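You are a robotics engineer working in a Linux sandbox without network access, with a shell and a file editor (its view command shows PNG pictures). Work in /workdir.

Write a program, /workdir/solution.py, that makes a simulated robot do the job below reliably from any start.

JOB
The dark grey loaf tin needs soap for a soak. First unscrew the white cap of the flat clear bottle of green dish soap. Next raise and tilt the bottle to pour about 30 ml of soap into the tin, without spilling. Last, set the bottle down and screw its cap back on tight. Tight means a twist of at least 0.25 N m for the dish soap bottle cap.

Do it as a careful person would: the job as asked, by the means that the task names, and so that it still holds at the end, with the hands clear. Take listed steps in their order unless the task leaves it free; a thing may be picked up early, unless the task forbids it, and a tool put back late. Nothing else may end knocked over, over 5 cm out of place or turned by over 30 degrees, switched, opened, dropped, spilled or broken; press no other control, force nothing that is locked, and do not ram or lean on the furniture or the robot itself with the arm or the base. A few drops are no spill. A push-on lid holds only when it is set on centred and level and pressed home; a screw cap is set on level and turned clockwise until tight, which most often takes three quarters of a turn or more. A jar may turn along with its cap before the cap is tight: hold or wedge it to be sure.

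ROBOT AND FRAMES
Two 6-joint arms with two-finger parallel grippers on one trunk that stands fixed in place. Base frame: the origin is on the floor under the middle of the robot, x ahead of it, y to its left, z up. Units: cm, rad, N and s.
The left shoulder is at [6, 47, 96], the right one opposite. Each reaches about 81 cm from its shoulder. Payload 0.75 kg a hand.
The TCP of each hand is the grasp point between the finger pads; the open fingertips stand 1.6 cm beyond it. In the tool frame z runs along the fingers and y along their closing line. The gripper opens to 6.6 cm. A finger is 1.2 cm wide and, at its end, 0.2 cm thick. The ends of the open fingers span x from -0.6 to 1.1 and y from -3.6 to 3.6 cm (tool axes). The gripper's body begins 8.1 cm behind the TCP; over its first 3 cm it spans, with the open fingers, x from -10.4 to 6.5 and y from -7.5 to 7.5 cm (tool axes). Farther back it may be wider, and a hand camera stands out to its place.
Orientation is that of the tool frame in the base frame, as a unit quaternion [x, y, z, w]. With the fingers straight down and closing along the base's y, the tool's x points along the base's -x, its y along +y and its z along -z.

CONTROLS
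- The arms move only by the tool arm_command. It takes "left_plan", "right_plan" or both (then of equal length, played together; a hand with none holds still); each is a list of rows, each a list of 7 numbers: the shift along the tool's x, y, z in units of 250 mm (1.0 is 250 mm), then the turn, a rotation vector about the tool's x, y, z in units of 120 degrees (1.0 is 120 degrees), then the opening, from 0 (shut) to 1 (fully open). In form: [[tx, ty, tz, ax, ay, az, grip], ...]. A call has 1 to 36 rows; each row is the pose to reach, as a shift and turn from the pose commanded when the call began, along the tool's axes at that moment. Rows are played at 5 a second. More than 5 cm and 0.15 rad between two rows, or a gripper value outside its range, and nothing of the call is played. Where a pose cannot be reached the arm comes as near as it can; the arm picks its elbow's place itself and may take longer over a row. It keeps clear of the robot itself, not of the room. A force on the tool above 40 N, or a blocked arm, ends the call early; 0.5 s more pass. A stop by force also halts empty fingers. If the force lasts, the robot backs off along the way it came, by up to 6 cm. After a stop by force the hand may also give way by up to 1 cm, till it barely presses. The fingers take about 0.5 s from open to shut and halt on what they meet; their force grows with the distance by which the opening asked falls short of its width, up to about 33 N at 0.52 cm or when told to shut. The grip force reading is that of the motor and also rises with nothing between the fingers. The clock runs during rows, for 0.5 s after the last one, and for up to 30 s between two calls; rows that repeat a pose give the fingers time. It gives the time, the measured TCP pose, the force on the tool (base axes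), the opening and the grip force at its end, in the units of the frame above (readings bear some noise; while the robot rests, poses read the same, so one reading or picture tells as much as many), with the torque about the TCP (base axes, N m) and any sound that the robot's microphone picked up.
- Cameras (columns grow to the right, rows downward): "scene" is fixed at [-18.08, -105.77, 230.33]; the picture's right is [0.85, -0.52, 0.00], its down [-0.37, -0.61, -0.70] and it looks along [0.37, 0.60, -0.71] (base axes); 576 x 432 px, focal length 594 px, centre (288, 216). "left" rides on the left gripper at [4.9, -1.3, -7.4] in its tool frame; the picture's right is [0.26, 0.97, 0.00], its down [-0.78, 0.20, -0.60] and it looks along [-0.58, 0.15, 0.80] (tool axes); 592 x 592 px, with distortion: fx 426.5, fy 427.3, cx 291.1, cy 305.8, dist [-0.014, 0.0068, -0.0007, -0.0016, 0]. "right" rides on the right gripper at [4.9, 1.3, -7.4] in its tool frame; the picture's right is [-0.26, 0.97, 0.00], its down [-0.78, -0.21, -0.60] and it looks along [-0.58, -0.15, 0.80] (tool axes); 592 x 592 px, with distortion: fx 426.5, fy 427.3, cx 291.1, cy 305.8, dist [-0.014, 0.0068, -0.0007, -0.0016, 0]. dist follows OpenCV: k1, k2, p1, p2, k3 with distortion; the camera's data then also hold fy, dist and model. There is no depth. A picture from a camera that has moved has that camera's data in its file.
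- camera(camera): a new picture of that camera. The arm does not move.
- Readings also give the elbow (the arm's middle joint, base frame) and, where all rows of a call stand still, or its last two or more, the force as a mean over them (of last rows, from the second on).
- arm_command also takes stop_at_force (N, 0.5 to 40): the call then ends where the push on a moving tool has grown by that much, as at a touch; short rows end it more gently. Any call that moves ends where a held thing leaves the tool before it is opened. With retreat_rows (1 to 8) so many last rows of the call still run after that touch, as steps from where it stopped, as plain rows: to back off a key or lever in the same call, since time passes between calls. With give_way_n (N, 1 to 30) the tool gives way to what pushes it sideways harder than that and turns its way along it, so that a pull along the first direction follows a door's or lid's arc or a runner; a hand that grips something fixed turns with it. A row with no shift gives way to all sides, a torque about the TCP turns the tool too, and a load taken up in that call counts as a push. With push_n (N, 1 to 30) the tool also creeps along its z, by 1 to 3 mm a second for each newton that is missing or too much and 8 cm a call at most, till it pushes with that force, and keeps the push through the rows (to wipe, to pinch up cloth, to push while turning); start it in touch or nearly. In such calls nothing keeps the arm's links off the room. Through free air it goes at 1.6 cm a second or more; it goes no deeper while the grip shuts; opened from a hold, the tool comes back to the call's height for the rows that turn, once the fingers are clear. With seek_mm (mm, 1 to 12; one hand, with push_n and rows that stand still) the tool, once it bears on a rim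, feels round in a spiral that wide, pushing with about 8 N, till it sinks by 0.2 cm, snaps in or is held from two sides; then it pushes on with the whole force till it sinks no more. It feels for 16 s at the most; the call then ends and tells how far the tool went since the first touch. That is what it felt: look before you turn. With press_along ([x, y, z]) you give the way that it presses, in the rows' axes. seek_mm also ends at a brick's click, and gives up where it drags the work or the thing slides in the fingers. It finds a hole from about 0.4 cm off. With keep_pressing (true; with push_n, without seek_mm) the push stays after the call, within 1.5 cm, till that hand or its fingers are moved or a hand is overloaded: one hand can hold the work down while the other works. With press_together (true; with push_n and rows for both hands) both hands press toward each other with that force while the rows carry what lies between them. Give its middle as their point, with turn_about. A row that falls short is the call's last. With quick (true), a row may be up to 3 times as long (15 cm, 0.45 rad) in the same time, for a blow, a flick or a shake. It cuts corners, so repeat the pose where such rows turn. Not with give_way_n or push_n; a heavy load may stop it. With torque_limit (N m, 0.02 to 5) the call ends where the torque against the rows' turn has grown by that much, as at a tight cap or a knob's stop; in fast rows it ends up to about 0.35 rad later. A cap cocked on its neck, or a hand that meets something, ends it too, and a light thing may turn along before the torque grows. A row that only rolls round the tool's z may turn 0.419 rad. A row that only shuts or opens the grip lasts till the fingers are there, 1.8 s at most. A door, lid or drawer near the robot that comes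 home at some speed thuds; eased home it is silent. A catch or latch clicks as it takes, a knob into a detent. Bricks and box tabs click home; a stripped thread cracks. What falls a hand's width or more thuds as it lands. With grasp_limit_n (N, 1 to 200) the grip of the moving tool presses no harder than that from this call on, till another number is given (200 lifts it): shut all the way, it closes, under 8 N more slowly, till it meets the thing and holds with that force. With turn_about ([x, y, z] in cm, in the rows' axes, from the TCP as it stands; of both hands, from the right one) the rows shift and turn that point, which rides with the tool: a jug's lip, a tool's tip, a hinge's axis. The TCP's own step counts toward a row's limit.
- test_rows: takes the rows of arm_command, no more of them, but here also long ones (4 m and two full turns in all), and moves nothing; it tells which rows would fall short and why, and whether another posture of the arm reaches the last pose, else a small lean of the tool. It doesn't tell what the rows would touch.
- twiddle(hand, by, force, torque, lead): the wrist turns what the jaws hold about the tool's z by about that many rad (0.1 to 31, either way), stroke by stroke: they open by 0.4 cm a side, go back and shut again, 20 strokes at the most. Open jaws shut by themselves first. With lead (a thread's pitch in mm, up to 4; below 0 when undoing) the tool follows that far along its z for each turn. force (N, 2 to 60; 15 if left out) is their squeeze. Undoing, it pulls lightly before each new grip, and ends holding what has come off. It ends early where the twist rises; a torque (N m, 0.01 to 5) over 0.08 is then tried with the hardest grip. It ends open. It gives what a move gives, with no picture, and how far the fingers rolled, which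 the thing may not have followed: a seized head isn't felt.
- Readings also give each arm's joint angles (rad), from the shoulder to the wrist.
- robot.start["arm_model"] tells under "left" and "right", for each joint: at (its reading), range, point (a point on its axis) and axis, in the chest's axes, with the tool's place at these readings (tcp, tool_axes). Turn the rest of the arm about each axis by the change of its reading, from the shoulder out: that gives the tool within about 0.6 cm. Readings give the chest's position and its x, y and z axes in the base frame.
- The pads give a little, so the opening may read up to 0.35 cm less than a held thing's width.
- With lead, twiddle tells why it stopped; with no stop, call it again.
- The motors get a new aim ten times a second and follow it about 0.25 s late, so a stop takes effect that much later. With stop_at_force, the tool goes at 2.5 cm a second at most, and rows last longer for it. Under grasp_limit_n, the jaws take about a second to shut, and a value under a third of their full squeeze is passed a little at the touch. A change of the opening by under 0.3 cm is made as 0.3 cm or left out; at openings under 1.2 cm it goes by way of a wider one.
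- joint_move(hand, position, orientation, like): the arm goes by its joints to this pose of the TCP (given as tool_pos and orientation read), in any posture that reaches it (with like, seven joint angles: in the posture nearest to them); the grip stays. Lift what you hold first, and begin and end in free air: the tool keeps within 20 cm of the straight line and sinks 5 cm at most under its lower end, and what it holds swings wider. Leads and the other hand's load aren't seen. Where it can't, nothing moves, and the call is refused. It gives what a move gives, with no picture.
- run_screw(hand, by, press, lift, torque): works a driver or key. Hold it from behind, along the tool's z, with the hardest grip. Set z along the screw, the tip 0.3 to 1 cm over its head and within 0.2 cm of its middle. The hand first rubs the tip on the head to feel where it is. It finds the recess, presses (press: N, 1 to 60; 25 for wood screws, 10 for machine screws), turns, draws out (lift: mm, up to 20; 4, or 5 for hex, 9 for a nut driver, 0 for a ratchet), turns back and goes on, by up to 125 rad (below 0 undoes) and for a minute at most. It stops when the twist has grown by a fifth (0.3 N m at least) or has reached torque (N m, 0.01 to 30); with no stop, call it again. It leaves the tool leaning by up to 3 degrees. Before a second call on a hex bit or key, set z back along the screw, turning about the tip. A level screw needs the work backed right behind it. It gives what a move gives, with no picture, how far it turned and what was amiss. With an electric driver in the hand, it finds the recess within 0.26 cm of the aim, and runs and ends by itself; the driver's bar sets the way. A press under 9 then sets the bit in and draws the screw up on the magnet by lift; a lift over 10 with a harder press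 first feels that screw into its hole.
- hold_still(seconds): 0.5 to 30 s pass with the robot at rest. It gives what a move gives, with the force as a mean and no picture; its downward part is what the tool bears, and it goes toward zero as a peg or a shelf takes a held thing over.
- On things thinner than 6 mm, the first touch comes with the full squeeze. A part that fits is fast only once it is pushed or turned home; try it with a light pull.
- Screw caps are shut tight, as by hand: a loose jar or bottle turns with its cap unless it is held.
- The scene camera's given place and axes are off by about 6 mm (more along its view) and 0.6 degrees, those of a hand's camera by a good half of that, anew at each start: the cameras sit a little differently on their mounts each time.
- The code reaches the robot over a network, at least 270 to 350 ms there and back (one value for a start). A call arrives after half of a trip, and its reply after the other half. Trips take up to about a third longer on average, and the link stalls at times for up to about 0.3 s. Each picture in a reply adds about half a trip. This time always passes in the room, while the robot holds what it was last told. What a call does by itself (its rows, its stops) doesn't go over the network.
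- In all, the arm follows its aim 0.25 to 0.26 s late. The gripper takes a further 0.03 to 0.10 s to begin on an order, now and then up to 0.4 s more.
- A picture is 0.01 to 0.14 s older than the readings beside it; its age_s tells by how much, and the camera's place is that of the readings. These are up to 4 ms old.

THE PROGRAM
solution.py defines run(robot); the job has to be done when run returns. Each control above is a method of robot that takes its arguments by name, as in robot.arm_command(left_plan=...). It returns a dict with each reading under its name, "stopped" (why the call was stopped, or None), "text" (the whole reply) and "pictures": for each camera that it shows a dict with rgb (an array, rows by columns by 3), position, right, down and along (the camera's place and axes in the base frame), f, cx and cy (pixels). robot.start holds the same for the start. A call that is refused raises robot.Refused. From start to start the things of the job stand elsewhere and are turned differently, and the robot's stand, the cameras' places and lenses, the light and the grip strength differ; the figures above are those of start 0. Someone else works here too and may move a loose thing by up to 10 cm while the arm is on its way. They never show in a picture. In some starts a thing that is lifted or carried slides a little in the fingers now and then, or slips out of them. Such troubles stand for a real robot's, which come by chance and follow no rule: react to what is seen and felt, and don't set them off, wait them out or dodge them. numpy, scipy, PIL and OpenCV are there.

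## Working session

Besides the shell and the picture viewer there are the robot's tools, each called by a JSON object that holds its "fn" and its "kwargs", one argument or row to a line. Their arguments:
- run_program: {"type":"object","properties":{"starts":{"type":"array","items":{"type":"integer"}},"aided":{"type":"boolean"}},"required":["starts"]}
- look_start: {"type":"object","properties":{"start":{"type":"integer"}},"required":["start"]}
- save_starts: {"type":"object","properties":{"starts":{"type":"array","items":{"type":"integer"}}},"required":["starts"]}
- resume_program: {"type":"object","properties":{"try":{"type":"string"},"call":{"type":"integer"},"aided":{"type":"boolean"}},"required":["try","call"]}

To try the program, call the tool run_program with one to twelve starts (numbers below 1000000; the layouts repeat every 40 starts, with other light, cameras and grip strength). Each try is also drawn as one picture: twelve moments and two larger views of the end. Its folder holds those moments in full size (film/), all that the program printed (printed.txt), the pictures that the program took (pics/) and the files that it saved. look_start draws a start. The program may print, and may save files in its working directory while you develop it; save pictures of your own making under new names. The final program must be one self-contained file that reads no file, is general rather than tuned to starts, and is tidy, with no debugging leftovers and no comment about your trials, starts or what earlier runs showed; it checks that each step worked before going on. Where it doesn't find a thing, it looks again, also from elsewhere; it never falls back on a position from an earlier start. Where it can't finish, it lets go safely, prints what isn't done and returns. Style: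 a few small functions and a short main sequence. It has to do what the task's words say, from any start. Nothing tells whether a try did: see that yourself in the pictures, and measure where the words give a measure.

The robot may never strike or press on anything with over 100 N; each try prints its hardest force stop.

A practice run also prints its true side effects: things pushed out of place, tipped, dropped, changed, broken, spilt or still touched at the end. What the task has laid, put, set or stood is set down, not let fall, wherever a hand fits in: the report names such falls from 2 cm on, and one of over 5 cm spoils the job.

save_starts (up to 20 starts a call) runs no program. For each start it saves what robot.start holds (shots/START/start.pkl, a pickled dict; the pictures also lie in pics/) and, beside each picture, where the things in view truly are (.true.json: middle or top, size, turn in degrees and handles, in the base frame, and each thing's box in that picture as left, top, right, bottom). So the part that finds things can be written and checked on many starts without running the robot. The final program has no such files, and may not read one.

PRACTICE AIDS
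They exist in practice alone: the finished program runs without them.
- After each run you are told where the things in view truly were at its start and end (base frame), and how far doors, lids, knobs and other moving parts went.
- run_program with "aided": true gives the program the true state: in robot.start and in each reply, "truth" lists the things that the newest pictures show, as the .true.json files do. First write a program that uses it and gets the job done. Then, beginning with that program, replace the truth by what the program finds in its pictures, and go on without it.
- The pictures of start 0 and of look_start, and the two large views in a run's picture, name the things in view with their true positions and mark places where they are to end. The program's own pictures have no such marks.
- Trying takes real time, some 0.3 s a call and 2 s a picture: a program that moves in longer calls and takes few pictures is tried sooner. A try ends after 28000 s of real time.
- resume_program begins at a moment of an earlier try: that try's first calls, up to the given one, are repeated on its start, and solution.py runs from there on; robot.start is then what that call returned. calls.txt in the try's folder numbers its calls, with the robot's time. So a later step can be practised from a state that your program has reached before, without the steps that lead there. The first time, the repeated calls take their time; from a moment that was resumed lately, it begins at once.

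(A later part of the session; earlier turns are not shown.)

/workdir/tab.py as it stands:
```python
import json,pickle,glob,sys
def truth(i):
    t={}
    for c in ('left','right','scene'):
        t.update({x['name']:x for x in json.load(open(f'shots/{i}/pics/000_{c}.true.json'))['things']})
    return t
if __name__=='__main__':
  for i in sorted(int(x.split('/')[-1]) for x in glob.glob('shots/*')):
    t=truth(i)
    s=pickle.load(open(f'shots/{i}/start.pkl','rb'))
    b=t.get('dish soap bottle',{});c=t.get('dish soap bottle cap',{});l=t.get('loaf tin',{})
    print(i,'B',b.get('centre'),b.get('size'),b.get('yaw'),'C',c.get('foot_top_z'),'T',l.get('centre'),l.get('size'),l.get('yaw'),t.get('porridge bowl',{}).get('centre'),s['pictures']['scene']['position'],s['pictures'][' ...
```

View /tmp/m0.png

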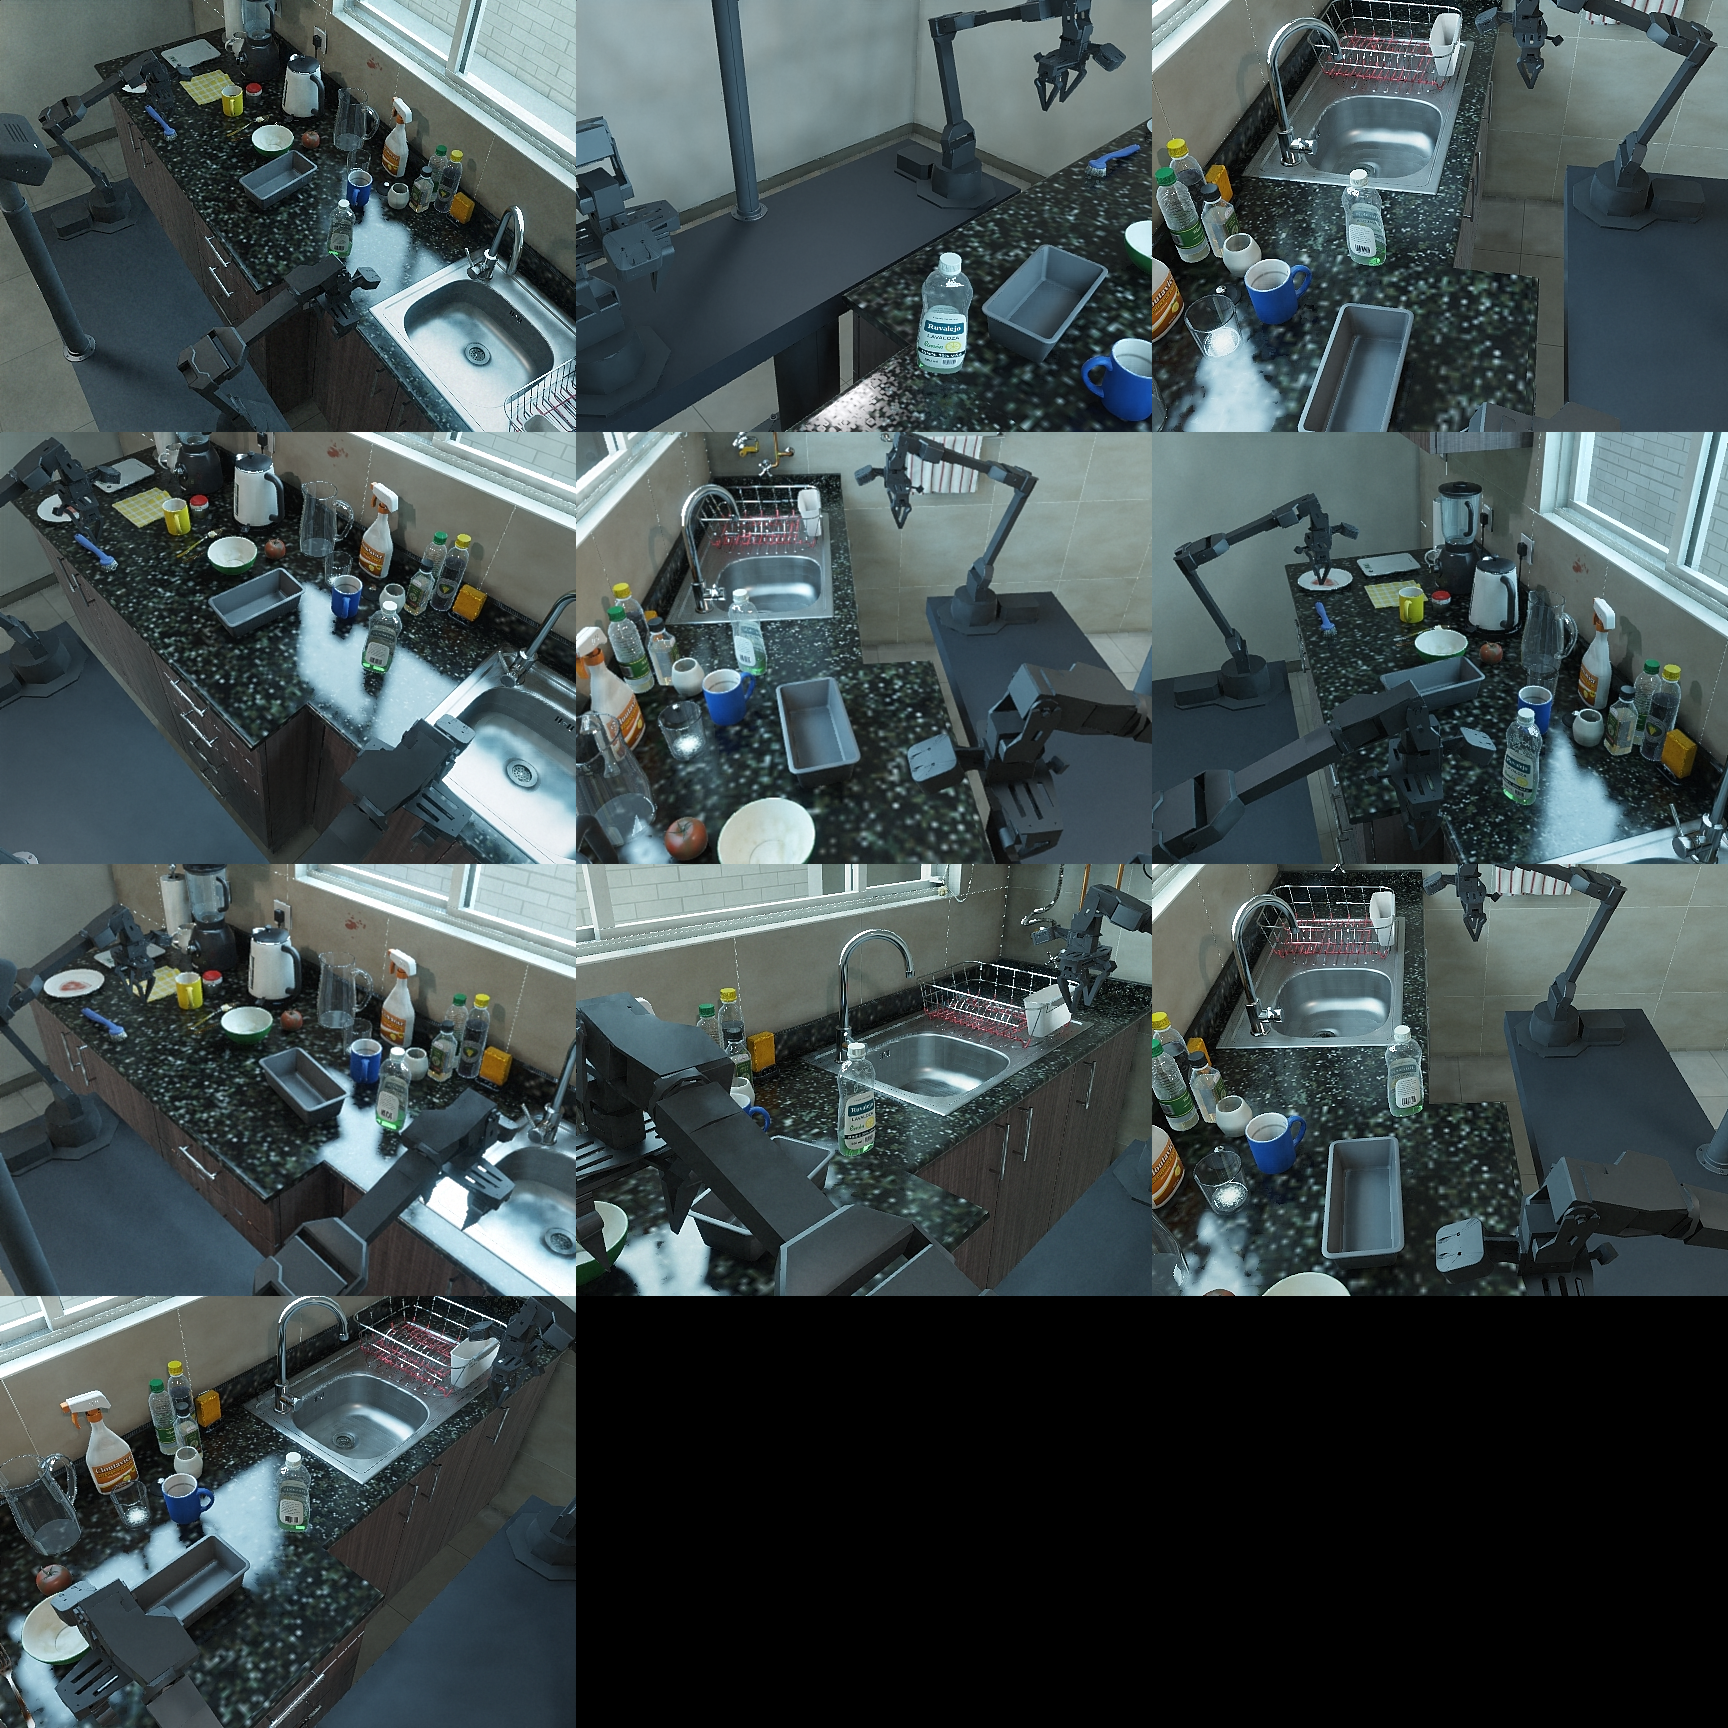

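View /tmp/m1.png

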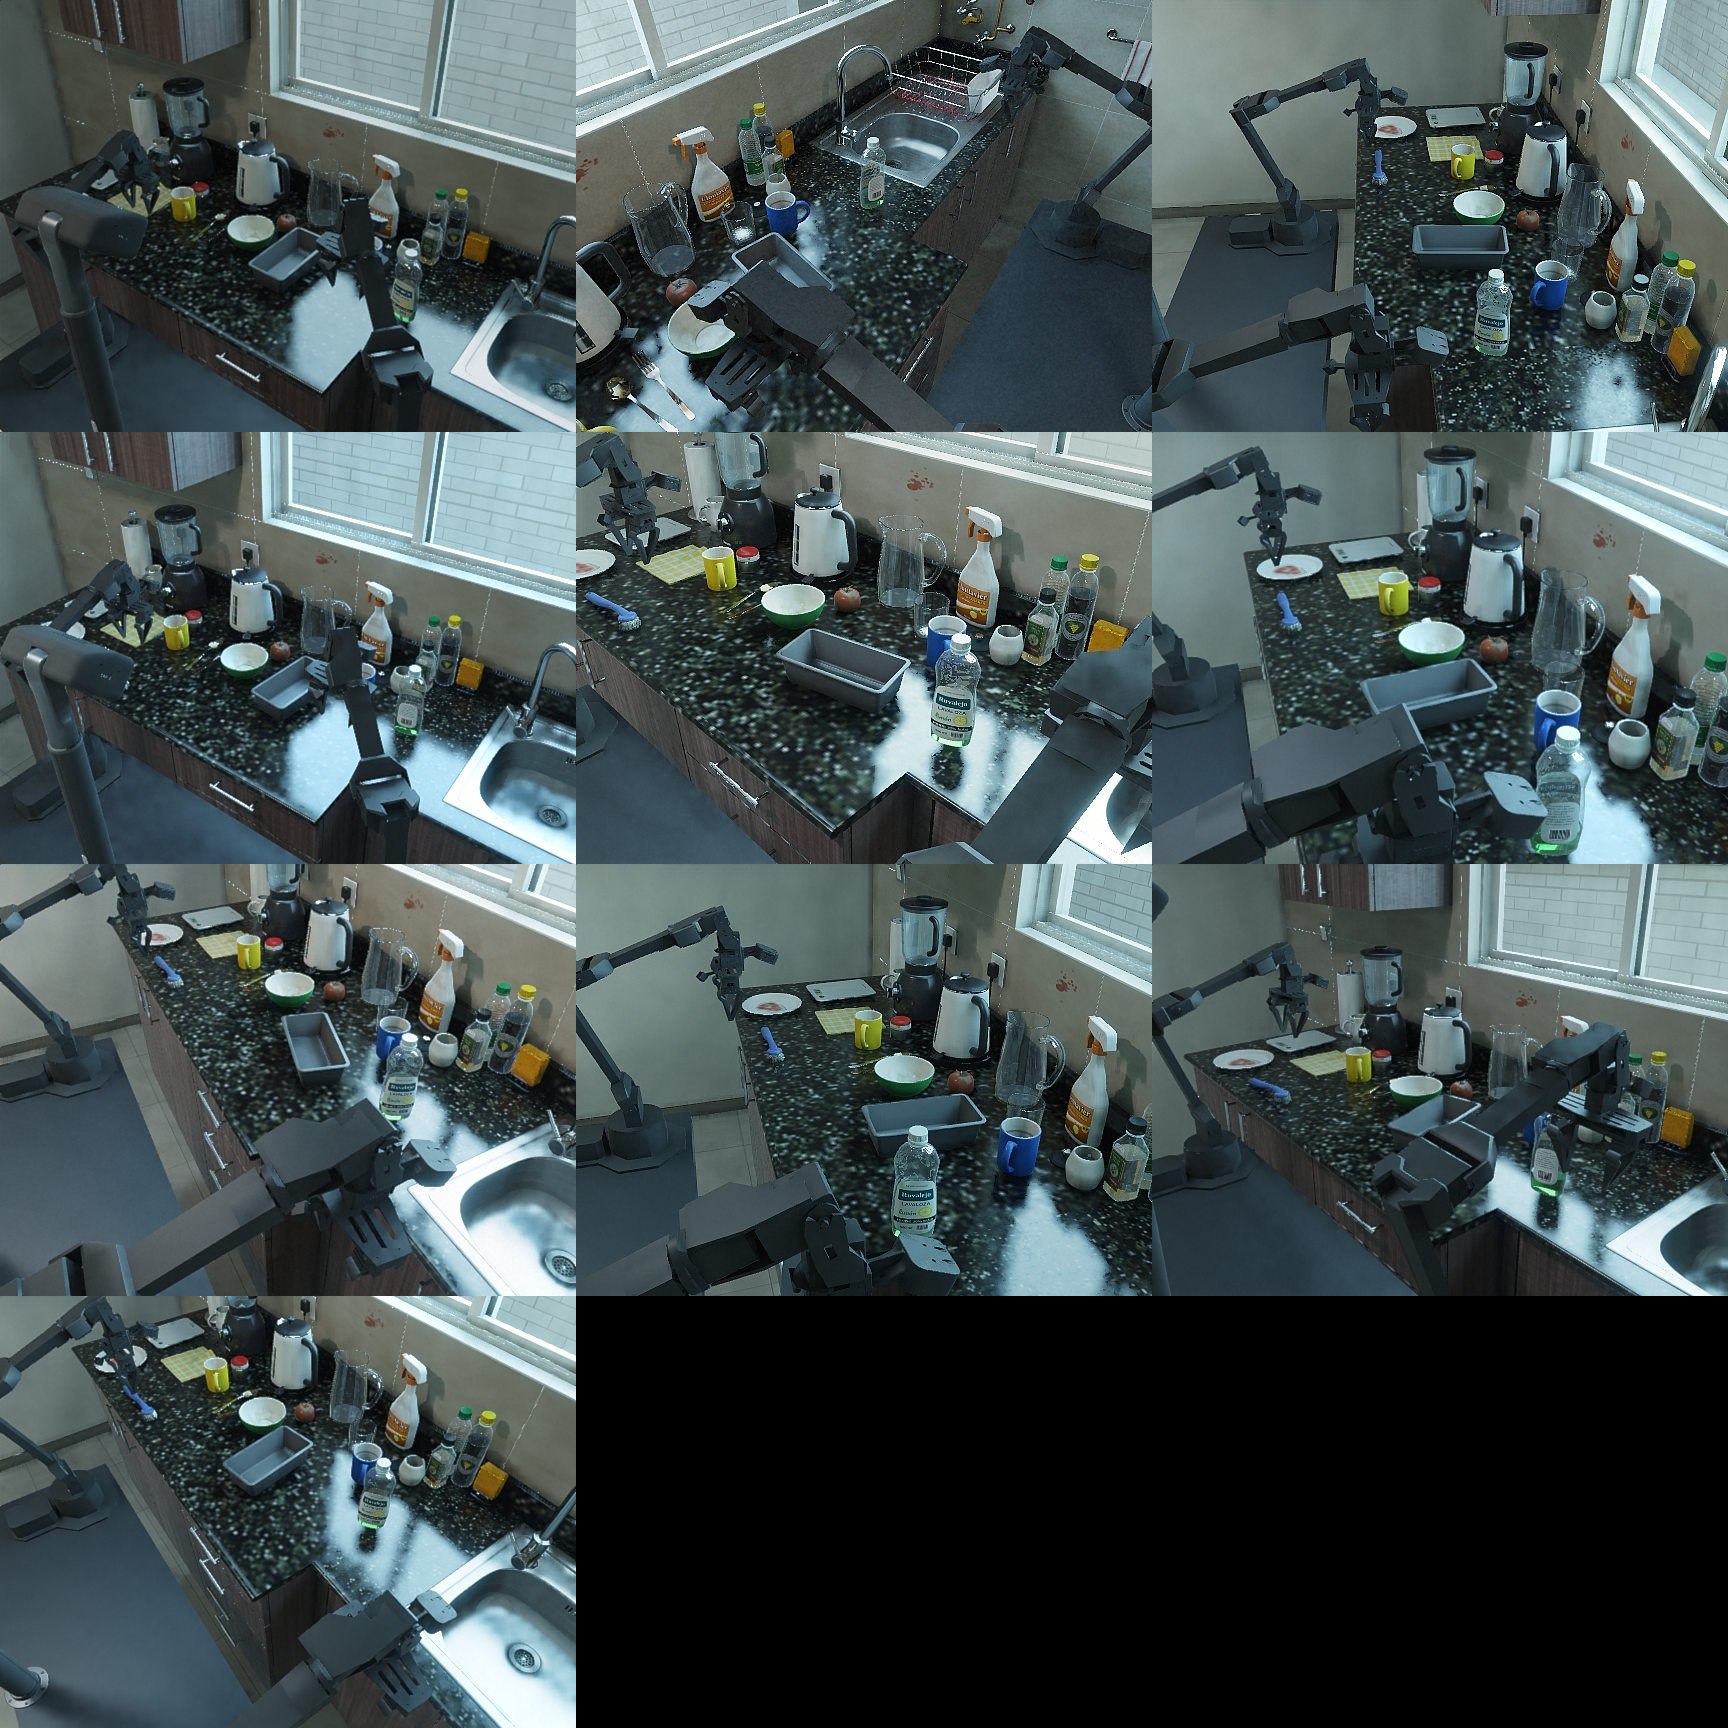

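View /tmp/m2.png

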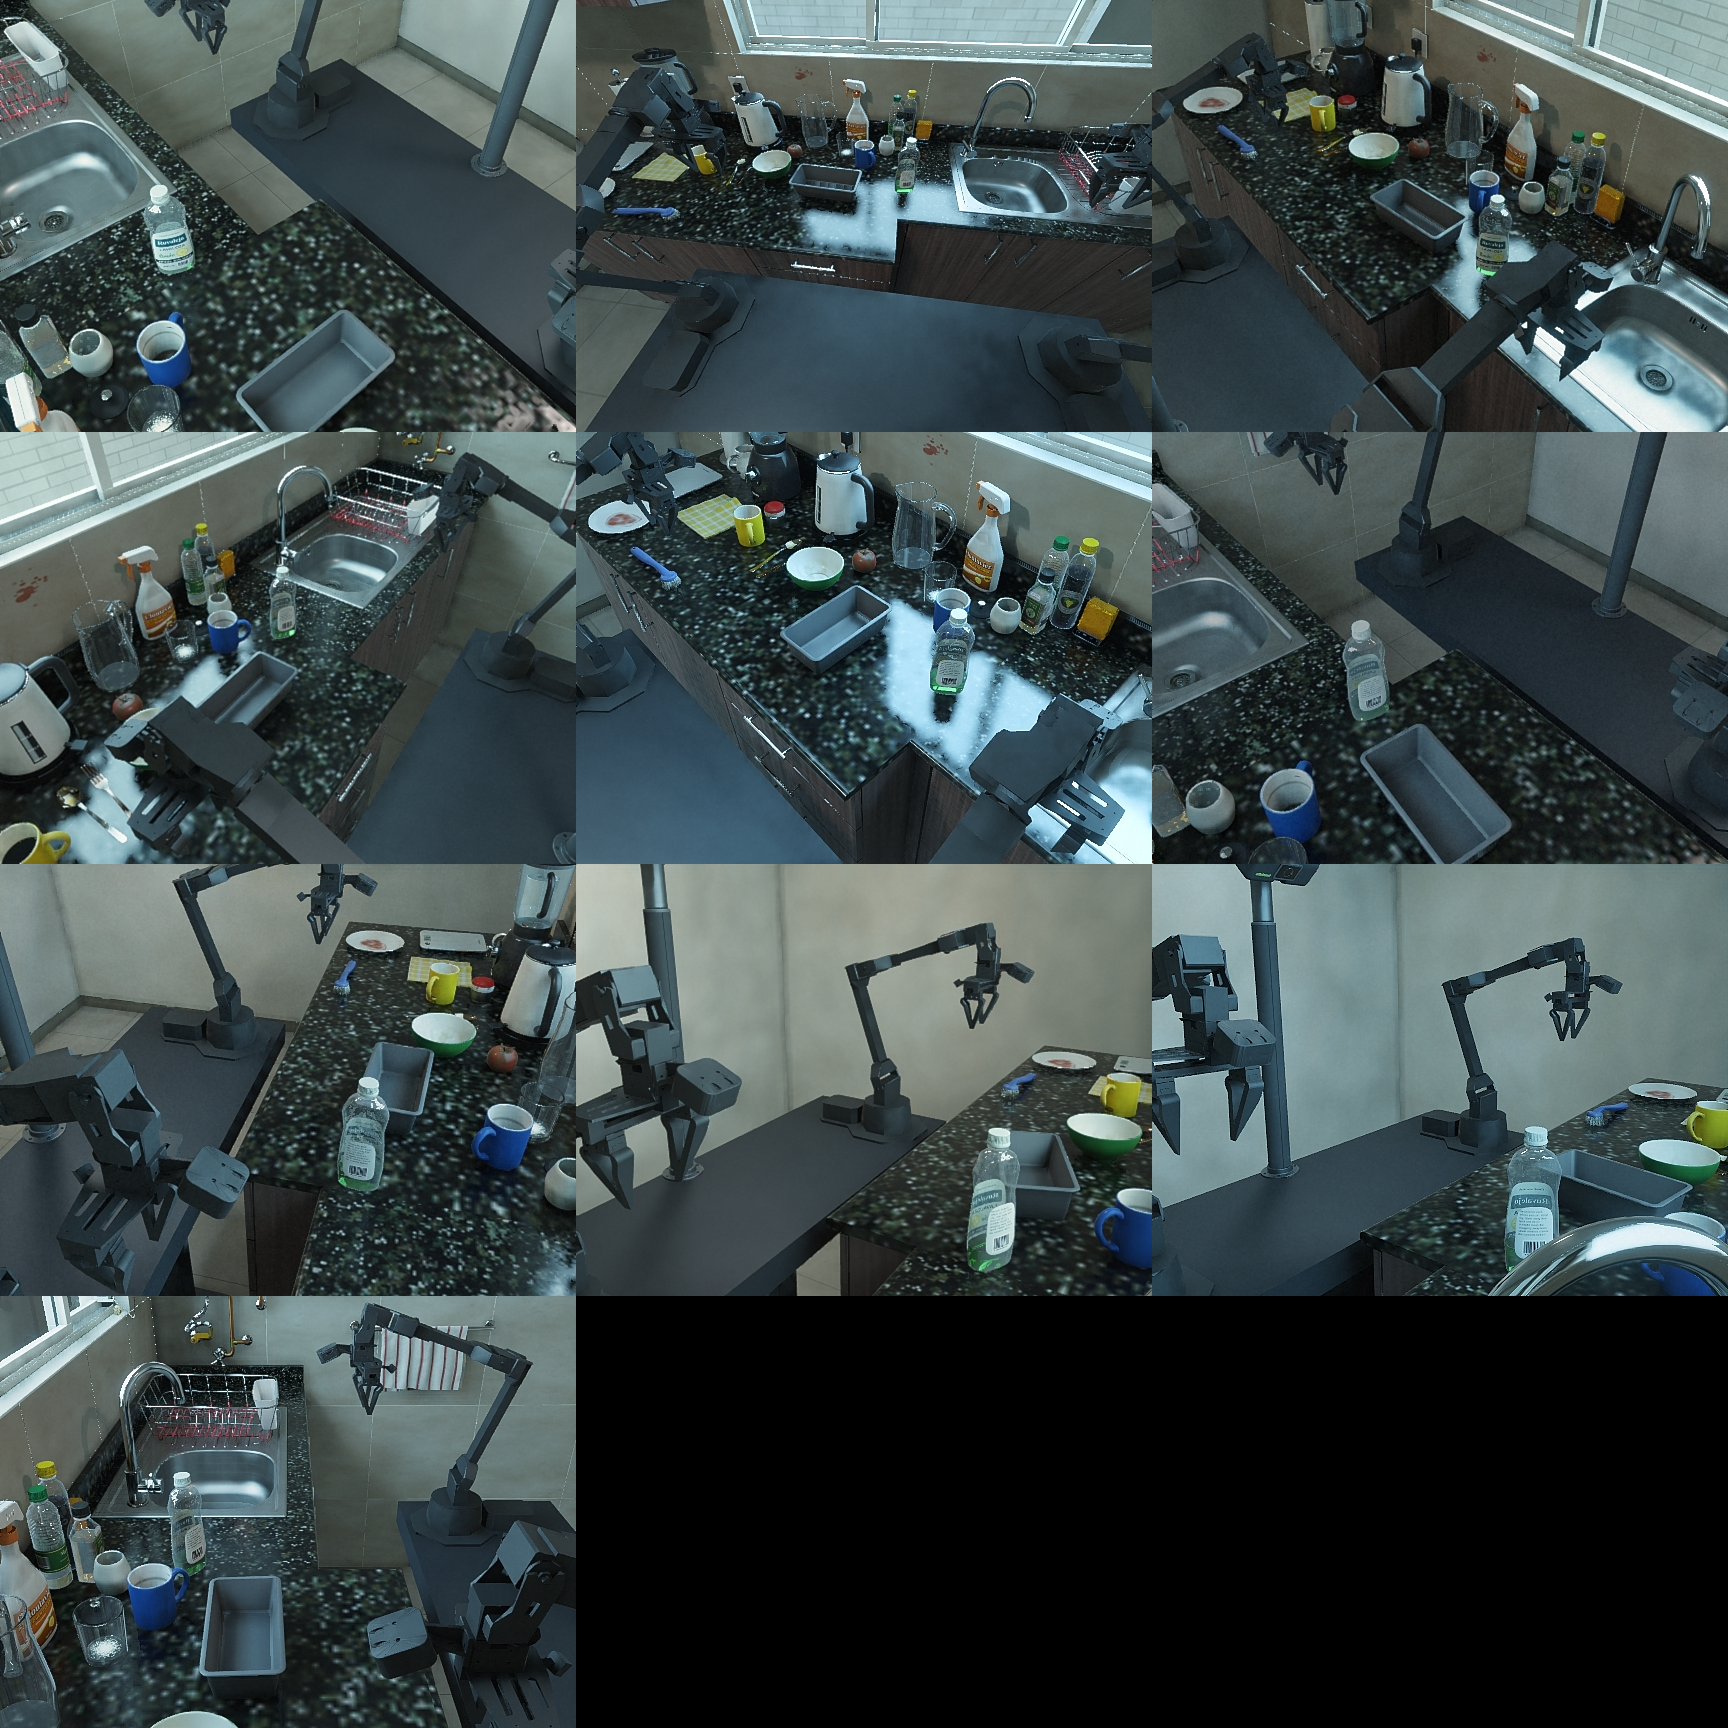

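View /tmp/m3.png

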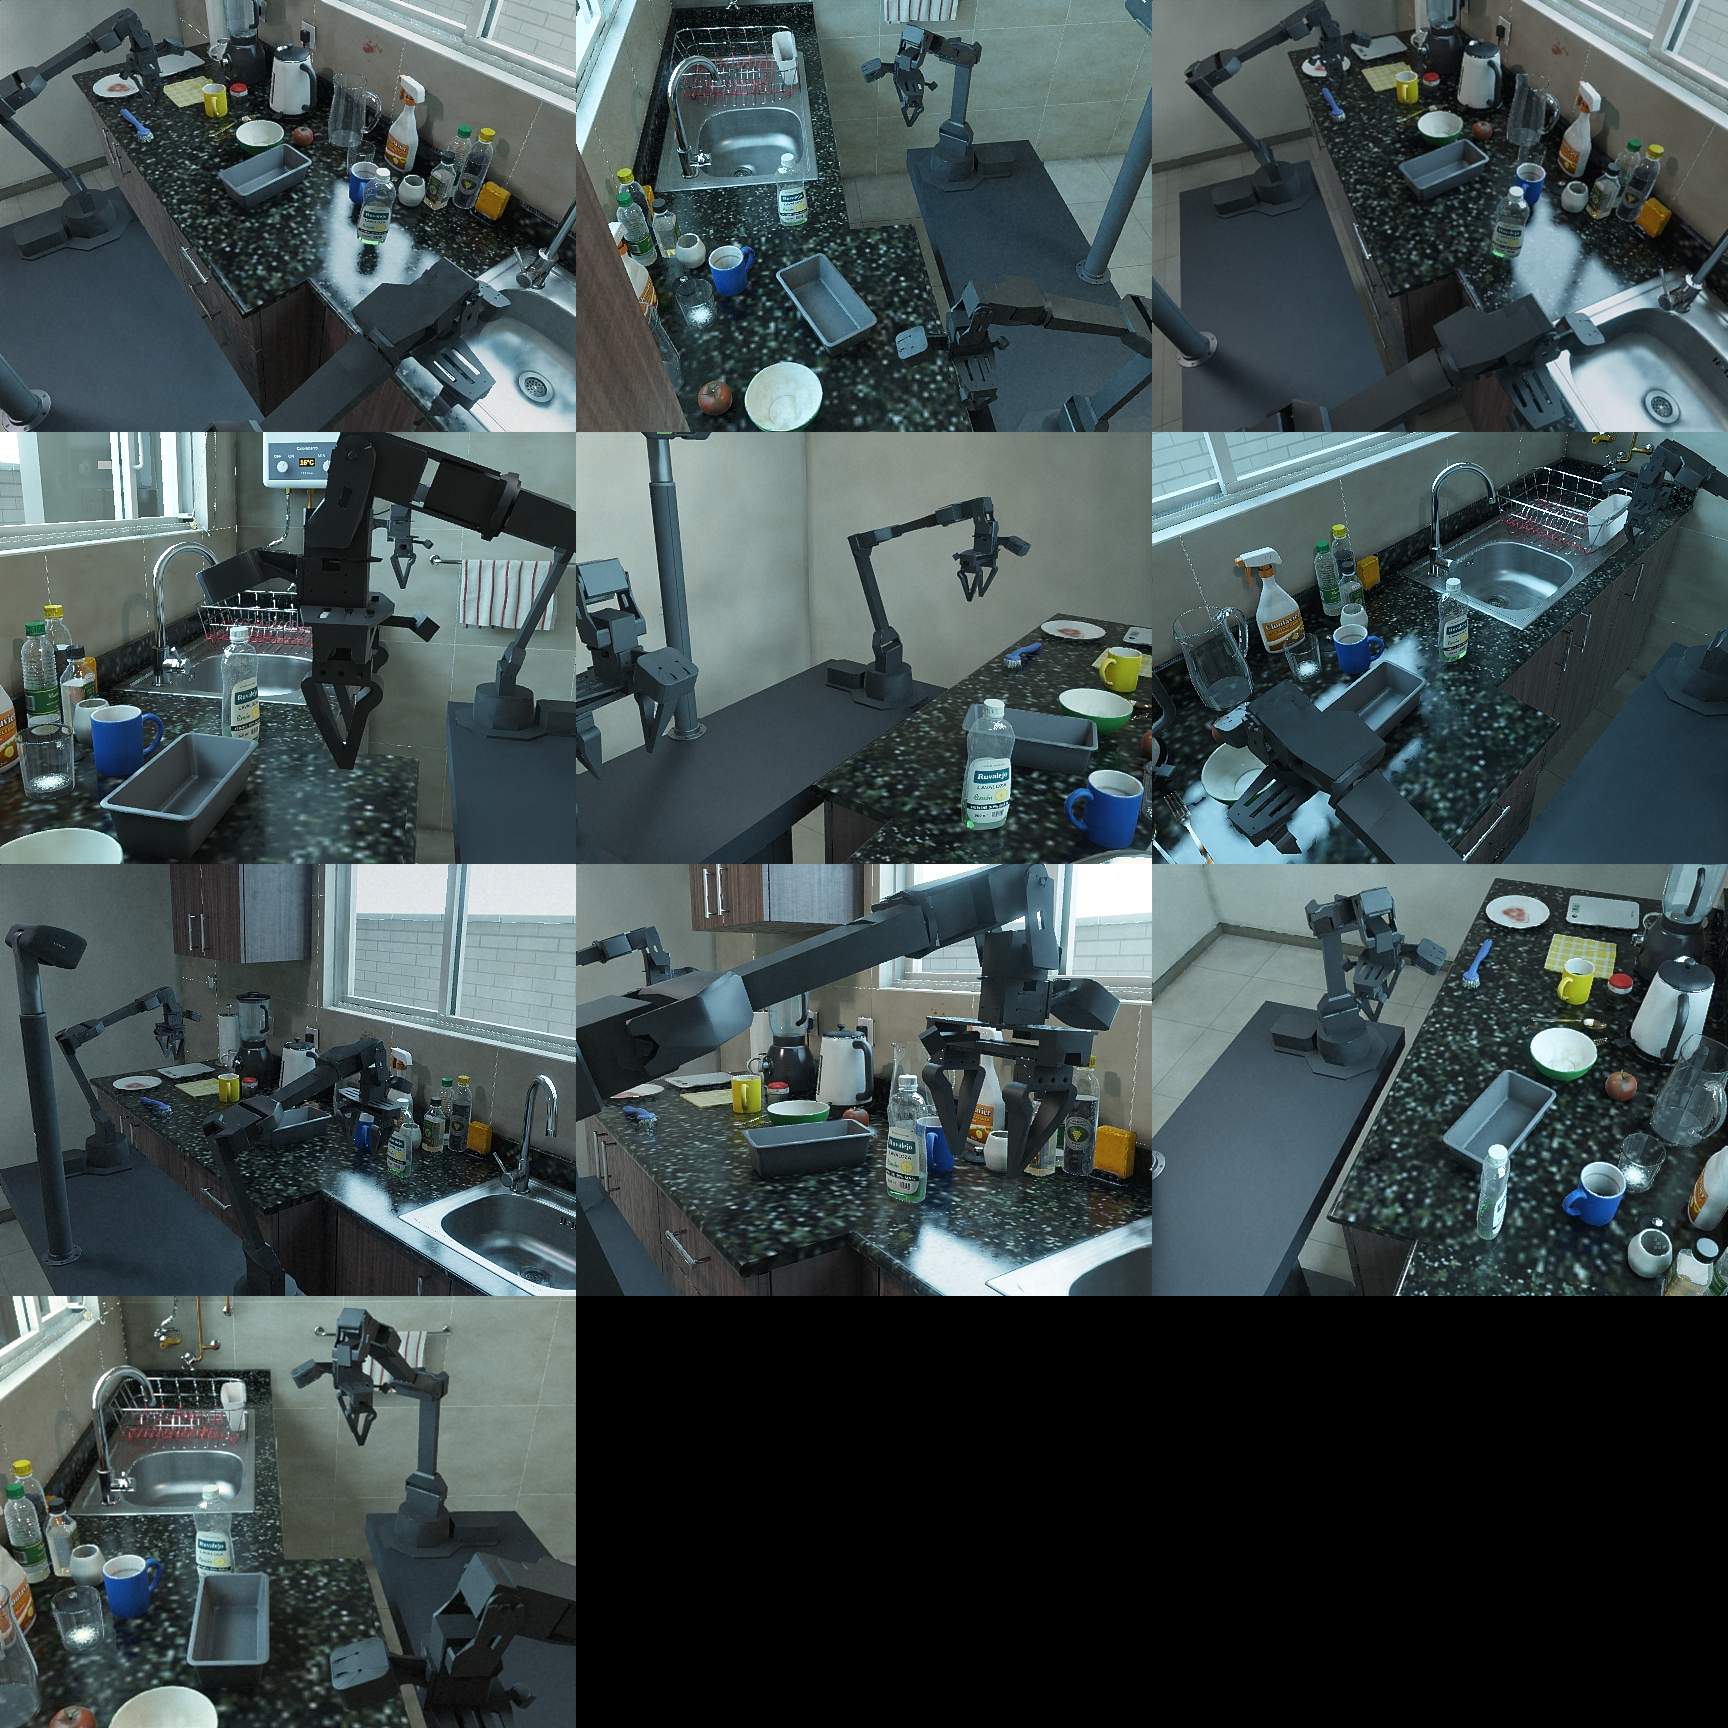

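```bash
cd /workdir; mkdir -p dev; cat > dev/top.py <<'E'
import pickle,numpy as np,cv2,sys
sys.path.insert(0,'/workdir')
from tab import truth
def top(i,z=90,s=5):
    p=pickle.load(open(f'/workdir/shots/{i}/start.pkl','rb'))['pictures']['scene']
    xs=100-np.arange(0,100*s)/s; ys=60-np.arange(0,120*s)/s
    X,Y=np.meshgrid(xs,ys,indexing='ij')
    P=np.stack([X,Y,np.full_like(X,z)],-1)-p['position']
    d=P@p['along']
    u=P@p['right']/d*p['f']+p['cx']; v=P@p['down']/d*p['f']+p['cy']
    im=cv2.remap(p['rgb'],u.astype('f4'),v.astype('f4'),cv2.INTER_LINEAR)
    im=(255*(im/255)**0.7).astype('u1')
    f=lambda x,y:(int((60-y)*s),int((100-x)*s))
    for x in range(0,101,10):
        cv2.line(im,f(x,60),f(x,57),(255,255,0),1); cv2.putText(im,str(x),f(x,57),0,.35,(255,255,0))
        for y in range(-60,61,10): cv2.circle(im,f(x,y),1,(255,255,0),-1)
    for y in range(-60,61,10): cv2.putText(im,str(y),f(1,y),0,.35,(255,255,0))
    cv2.circle(im,f(6,47),48*s,(255,0,0),1);cv2.circle(im,f(6,-47),48*s,(0,255,255),1)
    cv2.circle(im,f(6,47),79*s,(255,0,0),1);cv2.circle(im,f(6,-47),79*s,(0,255,255),1)
    t=truth(i)
    for n in('loaf tin','dish soap bottle'):
        o=t[n];a=np.radians(o['yaw']);R=np.array([[np.cos(a),-np.sin(a)],[np.sin(a),np.cos(a)]])
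        c=[f(*(o['centre'][:2]+R@(np.array(k)*o['size'][:2])/2)) for k in((1,1),(1,-1),(-1,-1),(-1,1))]
        cv2.polylines(im,[np.array(c)],True,(255,0,255),1)
    cv2.putText(im,str(i),(40,20),0,.7,(255,255,255),2)
    return im
ids=[int(a) for a in sys.argv[1:]]
ims=[top(i) for i in ids]
cv2.imwrite('/tmp/top.png',np.vstack([np.hstack(ims[k:k+3]) for k in range(0,len(ims),3)])[...,::-1])
E
python3 dev/top.py 0 24 9 39 16 17
```

```text
(no output)
```

View /tmp/top.png

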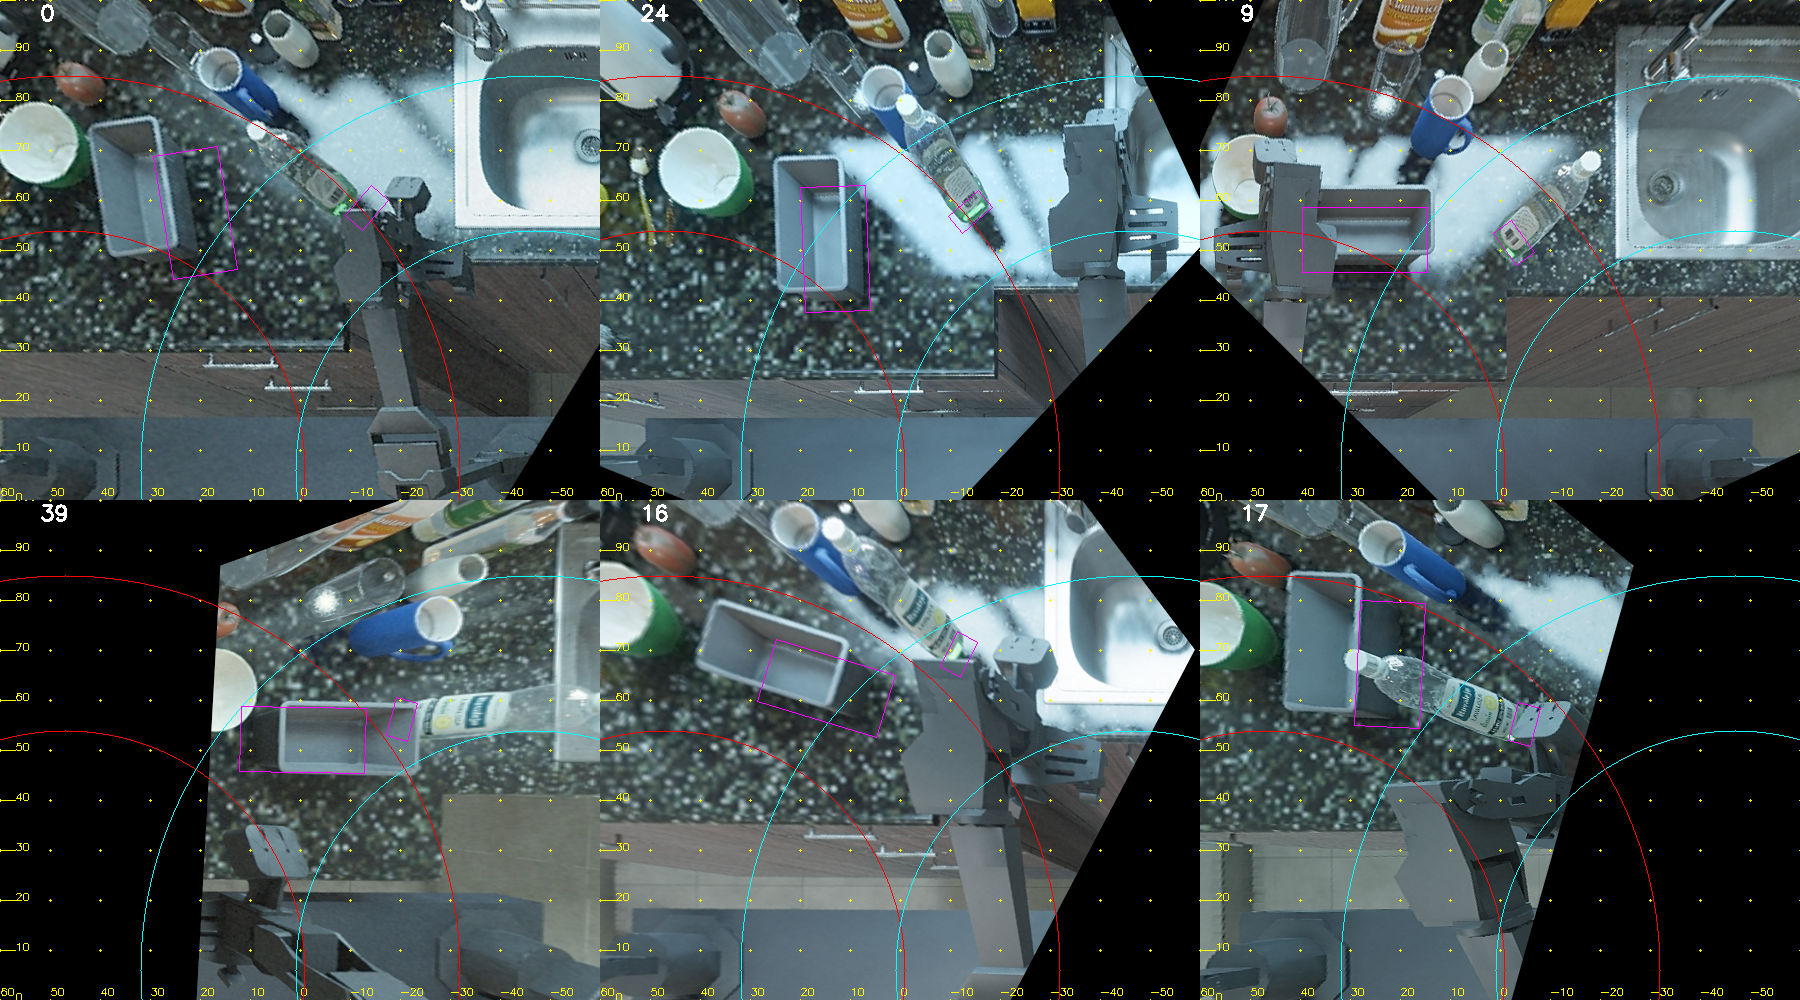

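```bash
cd /workdir; cat > dev/base.py <<'E'
import numpy as np, cv2, pickle, json
from scipy.spatial.transform import Rotation as Rot

UP = np.array([0., 0., 1.])
def unit(v):
    v = np.asarray(v, float); return v / np.linalg.norm(v)
def rot(axis, deg):
    return Rot.from_rotvec(unit(axis) * np.radians(deg)).as_matrix()
def frame(yaw, pitch, roll=0.):
    """Fingers head along yaw, pitch degrees below level; camera beneath at roll 0."""
    return rot(UP, yaw) @ rot([0, 1, 0], 90 + pitch) @ rot(UP, roll)

class Arm:
    def __init__(s, robot, name):
        s.robot, s.name = robot, name
        s.read(robot.start); s.p, s.R = s.pos.copy(), s.axes.copy(); s.grip = 1.
    def read(s, r):
        n = s.name; s.r = r
        s.pos = np.array(r[n + '_tool_pos']); s.axes = Rot.from_quat(r[n + '_orientation']).as_matrix()
        s.force = np.array(r[n + '_ft_force']); s.moment = np.array(r[n + '_moment'])
        s.opening = r[n + '_opening']; s.q = np.array(r[n + '_joint angles'])
        return r
    def jump(s, p, R, **k):
        r = s.robot.joint_move(hand=s.name, position=list(map(float, p)), orientation=list(Rot.from_matrix(R).as_quat()), **k)
        s.p, s.R = np.array(p, float), R
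        return s.read(r)
    def play(s, poses, **k):
        for i in range(0, len(poses), 36):
            part = poses[i:i + 36]
            rows = [[*(s.R.T @ (p - s.p) / 25), *(Rot.from_matrix(s.R.T @ R).as_rotvec() / np.radians(120)), g] for p, R, g in part]
            r = s.read(s.robot.arm_command(**{s.name + '_plan': [[float(x) for x in w] for w in rows]}, **k))
            s.p, s.R, s.grip = part[-1]
            if r['stopped']:
                print('STOPPED', r['stopped']); s.p, s.R = s.pos.copy(), s.axes.copy(); break
        return r
    def line(s, p=None, R=None, grip=None, step=2.5, turn=6., hold=0, **k):
        p = s.p if p is None else np.array(p, float); R = s.R if R is None else R; g = s.grip if grip is None else grip
        w = Rot.from_matrix(R @ s.R.T).as_rotvec()
        n = int(max(1, np.ceil(np.linalg.norm(p - s.p) / step), np.ceil(np.degrees(np.linalg.norm(w)) / turn)))
        poses = [(s.p + (p - s.p) * t, Rot.from_rotvec(w * t).as_matrix() @ s.R, g) for t in np.arange(1, n + 1) / n]
        return s.play(poses + poses[-1:] * hold, **k)
    def show(s, tag):
        print(tag, s.name, 't', s.r['time'], 'cmd', s.p.round(2), 'err', (s.pos - s.p).round(2), 'rot', np.degrees(Rot.from_matrix(s.axes @ s.R.T).as_rotvec()).round(1),
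              'F', s.force, 'M', s.moment, 'open', s.opening, s.r[s.name + '_finger_force'], 'q', s.q.round(2))

def things(r):
    t = r['truth']
    return {x['name']: x for x in (t['things'] if isinstance(t, dict) else t)}
LOG = []
def snap(robot, cam, tag=''):
    r = robot.camera(camera=cam)
    LOG.append(dict(tag=tag, cam=cam, pic=r['pictures'][cam], r={k: v for k, v in r.items() if k != 'pictures'}))
    return r
def dump():
    pickle.dump(LOG, open('log.pkl', 'wb'))
E
cat > dev/e1.py <<'E'
def run(robot):
    print(robot.start['truth'])
    T = things(robot.start); b = np.array(T['dish soap bottle']['centre']); yaw = T['dish soap bottle']['yaw']
    R_ = Arm(robot, 'right'); L = Arm(robot, 'left')
    r = R_.line(hold=2); R_.show('still'); print(r['text']); print(r.keys(), r['pictures'].keys())
    rad = np.degrees(np.arctan2(b[1] + 47, b[0] - 6))
    for a, pitch, d, z in ((rad, 70, 25, 118), (rad, 55, 18, 106), (rad + 25, 50, 14, 102), (rad-25, 50, 14, 102), (rad, 30, 14, 102), (rad, 0, 16, 100)):
        p = np.array([b[0] - d * np.cos(np.radians(a)), b[1] - d * np.sin(np.radians(a)), z])
        r = R_.line(p, frame(a, pitch), hold=1); R_.show('look')
        r = snap(robot, 'right'); print([(k, v.get('box')) for k, v in things(r).items()])
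    print(r['text'])
    for p, a, pitch in (((32, 25, 125), -30, 90), ((35, 15, 125), -45, 100), ((45, 30, 115), -45, 70)):
        L.line(p, frame(a, pitch), hold=1); L.show('look')
        r = snap(robot, 'left'); print([(k, v.get('box')) for k, v in things(r).items()])
    dump()
E
cat dev/base.py dev/e1.py > solution.py
```

```text
(no output)
```

{"fn": "run_program", "kwargs": {
  "starts": [0],
  "aided": true
}}

```text
start 0: the program ran to its end; ended at 28 s after 19 calls; force stops 0; side effects: none; picture: runs/003_start0/film.png
truly, at the start (base frame, cm): dish soap bottle middle [58.4, -13.4, 100.7], turned 140.0 degrees; loaf tin middle [57.4, 20.9, 93.5], turned 9.0 degrees; dish brush middle [37.0, 75.0, 92.0], turned -90.0 degrees; porridge bowl middle [65.5, 38.5, 93.4], turned -90.0 degrees; dish soap bottle cap middle [58.4, -13.4, 110.8], turned 140.0 degrees
truly, at the end (base frame, cm): dish soap bottle middle [58.4, -13.4, 100.7], turned 140.0 degrees; loaf tin middle [57.4, 20.9, 93.5], turned 9.0 degrees; dish soap bottle cap middle [58.4, -13.4, 110.8], turned 140.0 degrees; dish brush middle [37.0, 75.0, 92.0], turned -90.0 degrees; porridge bowl middle [65.5, 38.5, 93.4], turned -90.0 degrees; used fork middle [65.0, 51.0, 91.1], turned -6.0 degrees; greasy spoon middle [65.0, 56.0, 90.9], turned 3.0 degrees; mug of coffee middle [64.0, 66.5, 94.7], turned -120.0 degrees; used mug middle [76.0, 1.5, 94.7], turned -140.0 degrees; top drawer middle [52.5, 13.4, 77.4], slid to 0.0 (shut 0.0, open 42.0); kettle switch middle [78.3, 48.3, 93.8], turned to 0.0 degrees (shut 0.0, open 14.0)
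truly, parts that move: tap lever turns from 0 (shut) to 26 (open) degrees: 0 at the start, 0 to 0 on the way, 0 at the end; tap temperature collar turns from 0 (shut) to 88 (open) degrees: -0 at the start, -0 to -0 on the way, -0 at the end; top drawer slides from 0 (shut) to 420 (open) mm: 0 at the start, 0 to 0 on the way, 0 at the end; kettle switch turns from 0 (shut) to 14 (open) degrees: 0 at the start, 0 to 0 on the way, 0 at the end
 tin', None), ('dish soap bottle cap', None), ('dish brush', None), ('used mug', None), ('tap lever', None), ('tap temperature collar', None), ('china salt pot', None), ('porridge bowl', None), ('olive oil bottle cap', None), ('olive oil bottle', None)]
look right t 13.0 cmd [ 44.53 -15.27 102.  ] err [-0.08 -0.32 -0.17] rot [-0.5  0.1 -0.2] F [-10.  -12.7  -4.1] M [ 0.37 -0.08  0.19] open 6.6 0.0 q [ 0.86  0.15  0.    1.68 -0.6   0.86  1.02]
[('dish soap bottle', None), ('loaf tin', None), ('dish soap bottle cap', None), ('dish brush', None), ('used mug', None), ('top drawer', None), ('porridge bowl', None), ('china salt pot', None)]
look right t 15.9 cmd [ 46.61 -20.96 102.  ] err [ 0.22  0.13 -1.28] rot [-1.4  1.  -0.6] F [11.7 10.1 -1. ] M [-0.32  0.22 -0.2 ] open 6.6 0.1 q [ 0.58 -0.02  0.    2.11 -0.6   0.04  0.6 ]
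[('dish soap bottle', None), ('loaf tin', None), ('dish soap bottle cap', None), ('dish brush', None), ('used mug', None), ('top drawer', None), ('porridge bowl', None), ('china salt pot', None), ('tap lever', None)]
look right t 18.8 cmd [ 44.93 -22.04 100.  ] err [ 0.19 -0.04  0.44] rot [-0.2 -0.2 -0.1] F [2.5 0.7 7.8] M [-0.2   0.39  0.01] open 6.6 0.1 q [ 0.57  0.12  0.    2.42  0.   -0.97 -0.01]
[('dish soap bottle', None), ('loaf tin', None), ('dish soap bottle cap', None), ('dish brush', None), ('used mug', None), ('top drawer', None), ('porridge bowl', None), ('used fork', None)]
taken
look left t 22.0 cmd [ 32.  25. 125.] err [-0.41  3.93 -1.74] rot [-0.1 -0.3  5.4] F [-11.9  10.8 -19.6] M [-0.25 -0.3  -0.06] open 6.6 0.1 q [ 0.62  0.03  0.    0.92 -0.    2.19  0.18]
[('dish soap bottle', None), ('loaf tin', None), ('dish soap bottle cap', None), ('used mug', None), ('top drawer', None)]
look left t 23.6 cmd [ 35.  15. 125.] err [-3.36 13.58 -1.86] rot [-5.7 -8.4 20. ] F [-11.8   9.2 -19.6] M [-0.22 -0.27  0.06] open 6.6 0.1 q [ 0.62  0.04  0.    0.92 -0.    2.19  0.18]
[('dish soap bottle', None), ('loaf tin', None), ('dish soap bottle cap', None), ('used mug', None), ('top drawer', None)]
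look left t 26.9 cmd [ 45.  30. 115.] err [-7.09 15.36 -2.6 ] rot [-5.5 -7.5 19.6] F [12.   0.3  9.2] M [ 0.07  0.38 -0.09] open 6.6 0.0 q [-0.11 -0.41  0.    1.85  0.27  1.27 -0.57]
[('dish soap bottle', None), ('loaf tin', None), ('dish soap bottle cap', None), ('dish brush', None), ('porridge bowl', None), ('used fork', None), ('greasy spoon', None), ('mug of coffee', None), ('used mug', None), ('top drawer', None), ('kettle switch', None)]
```

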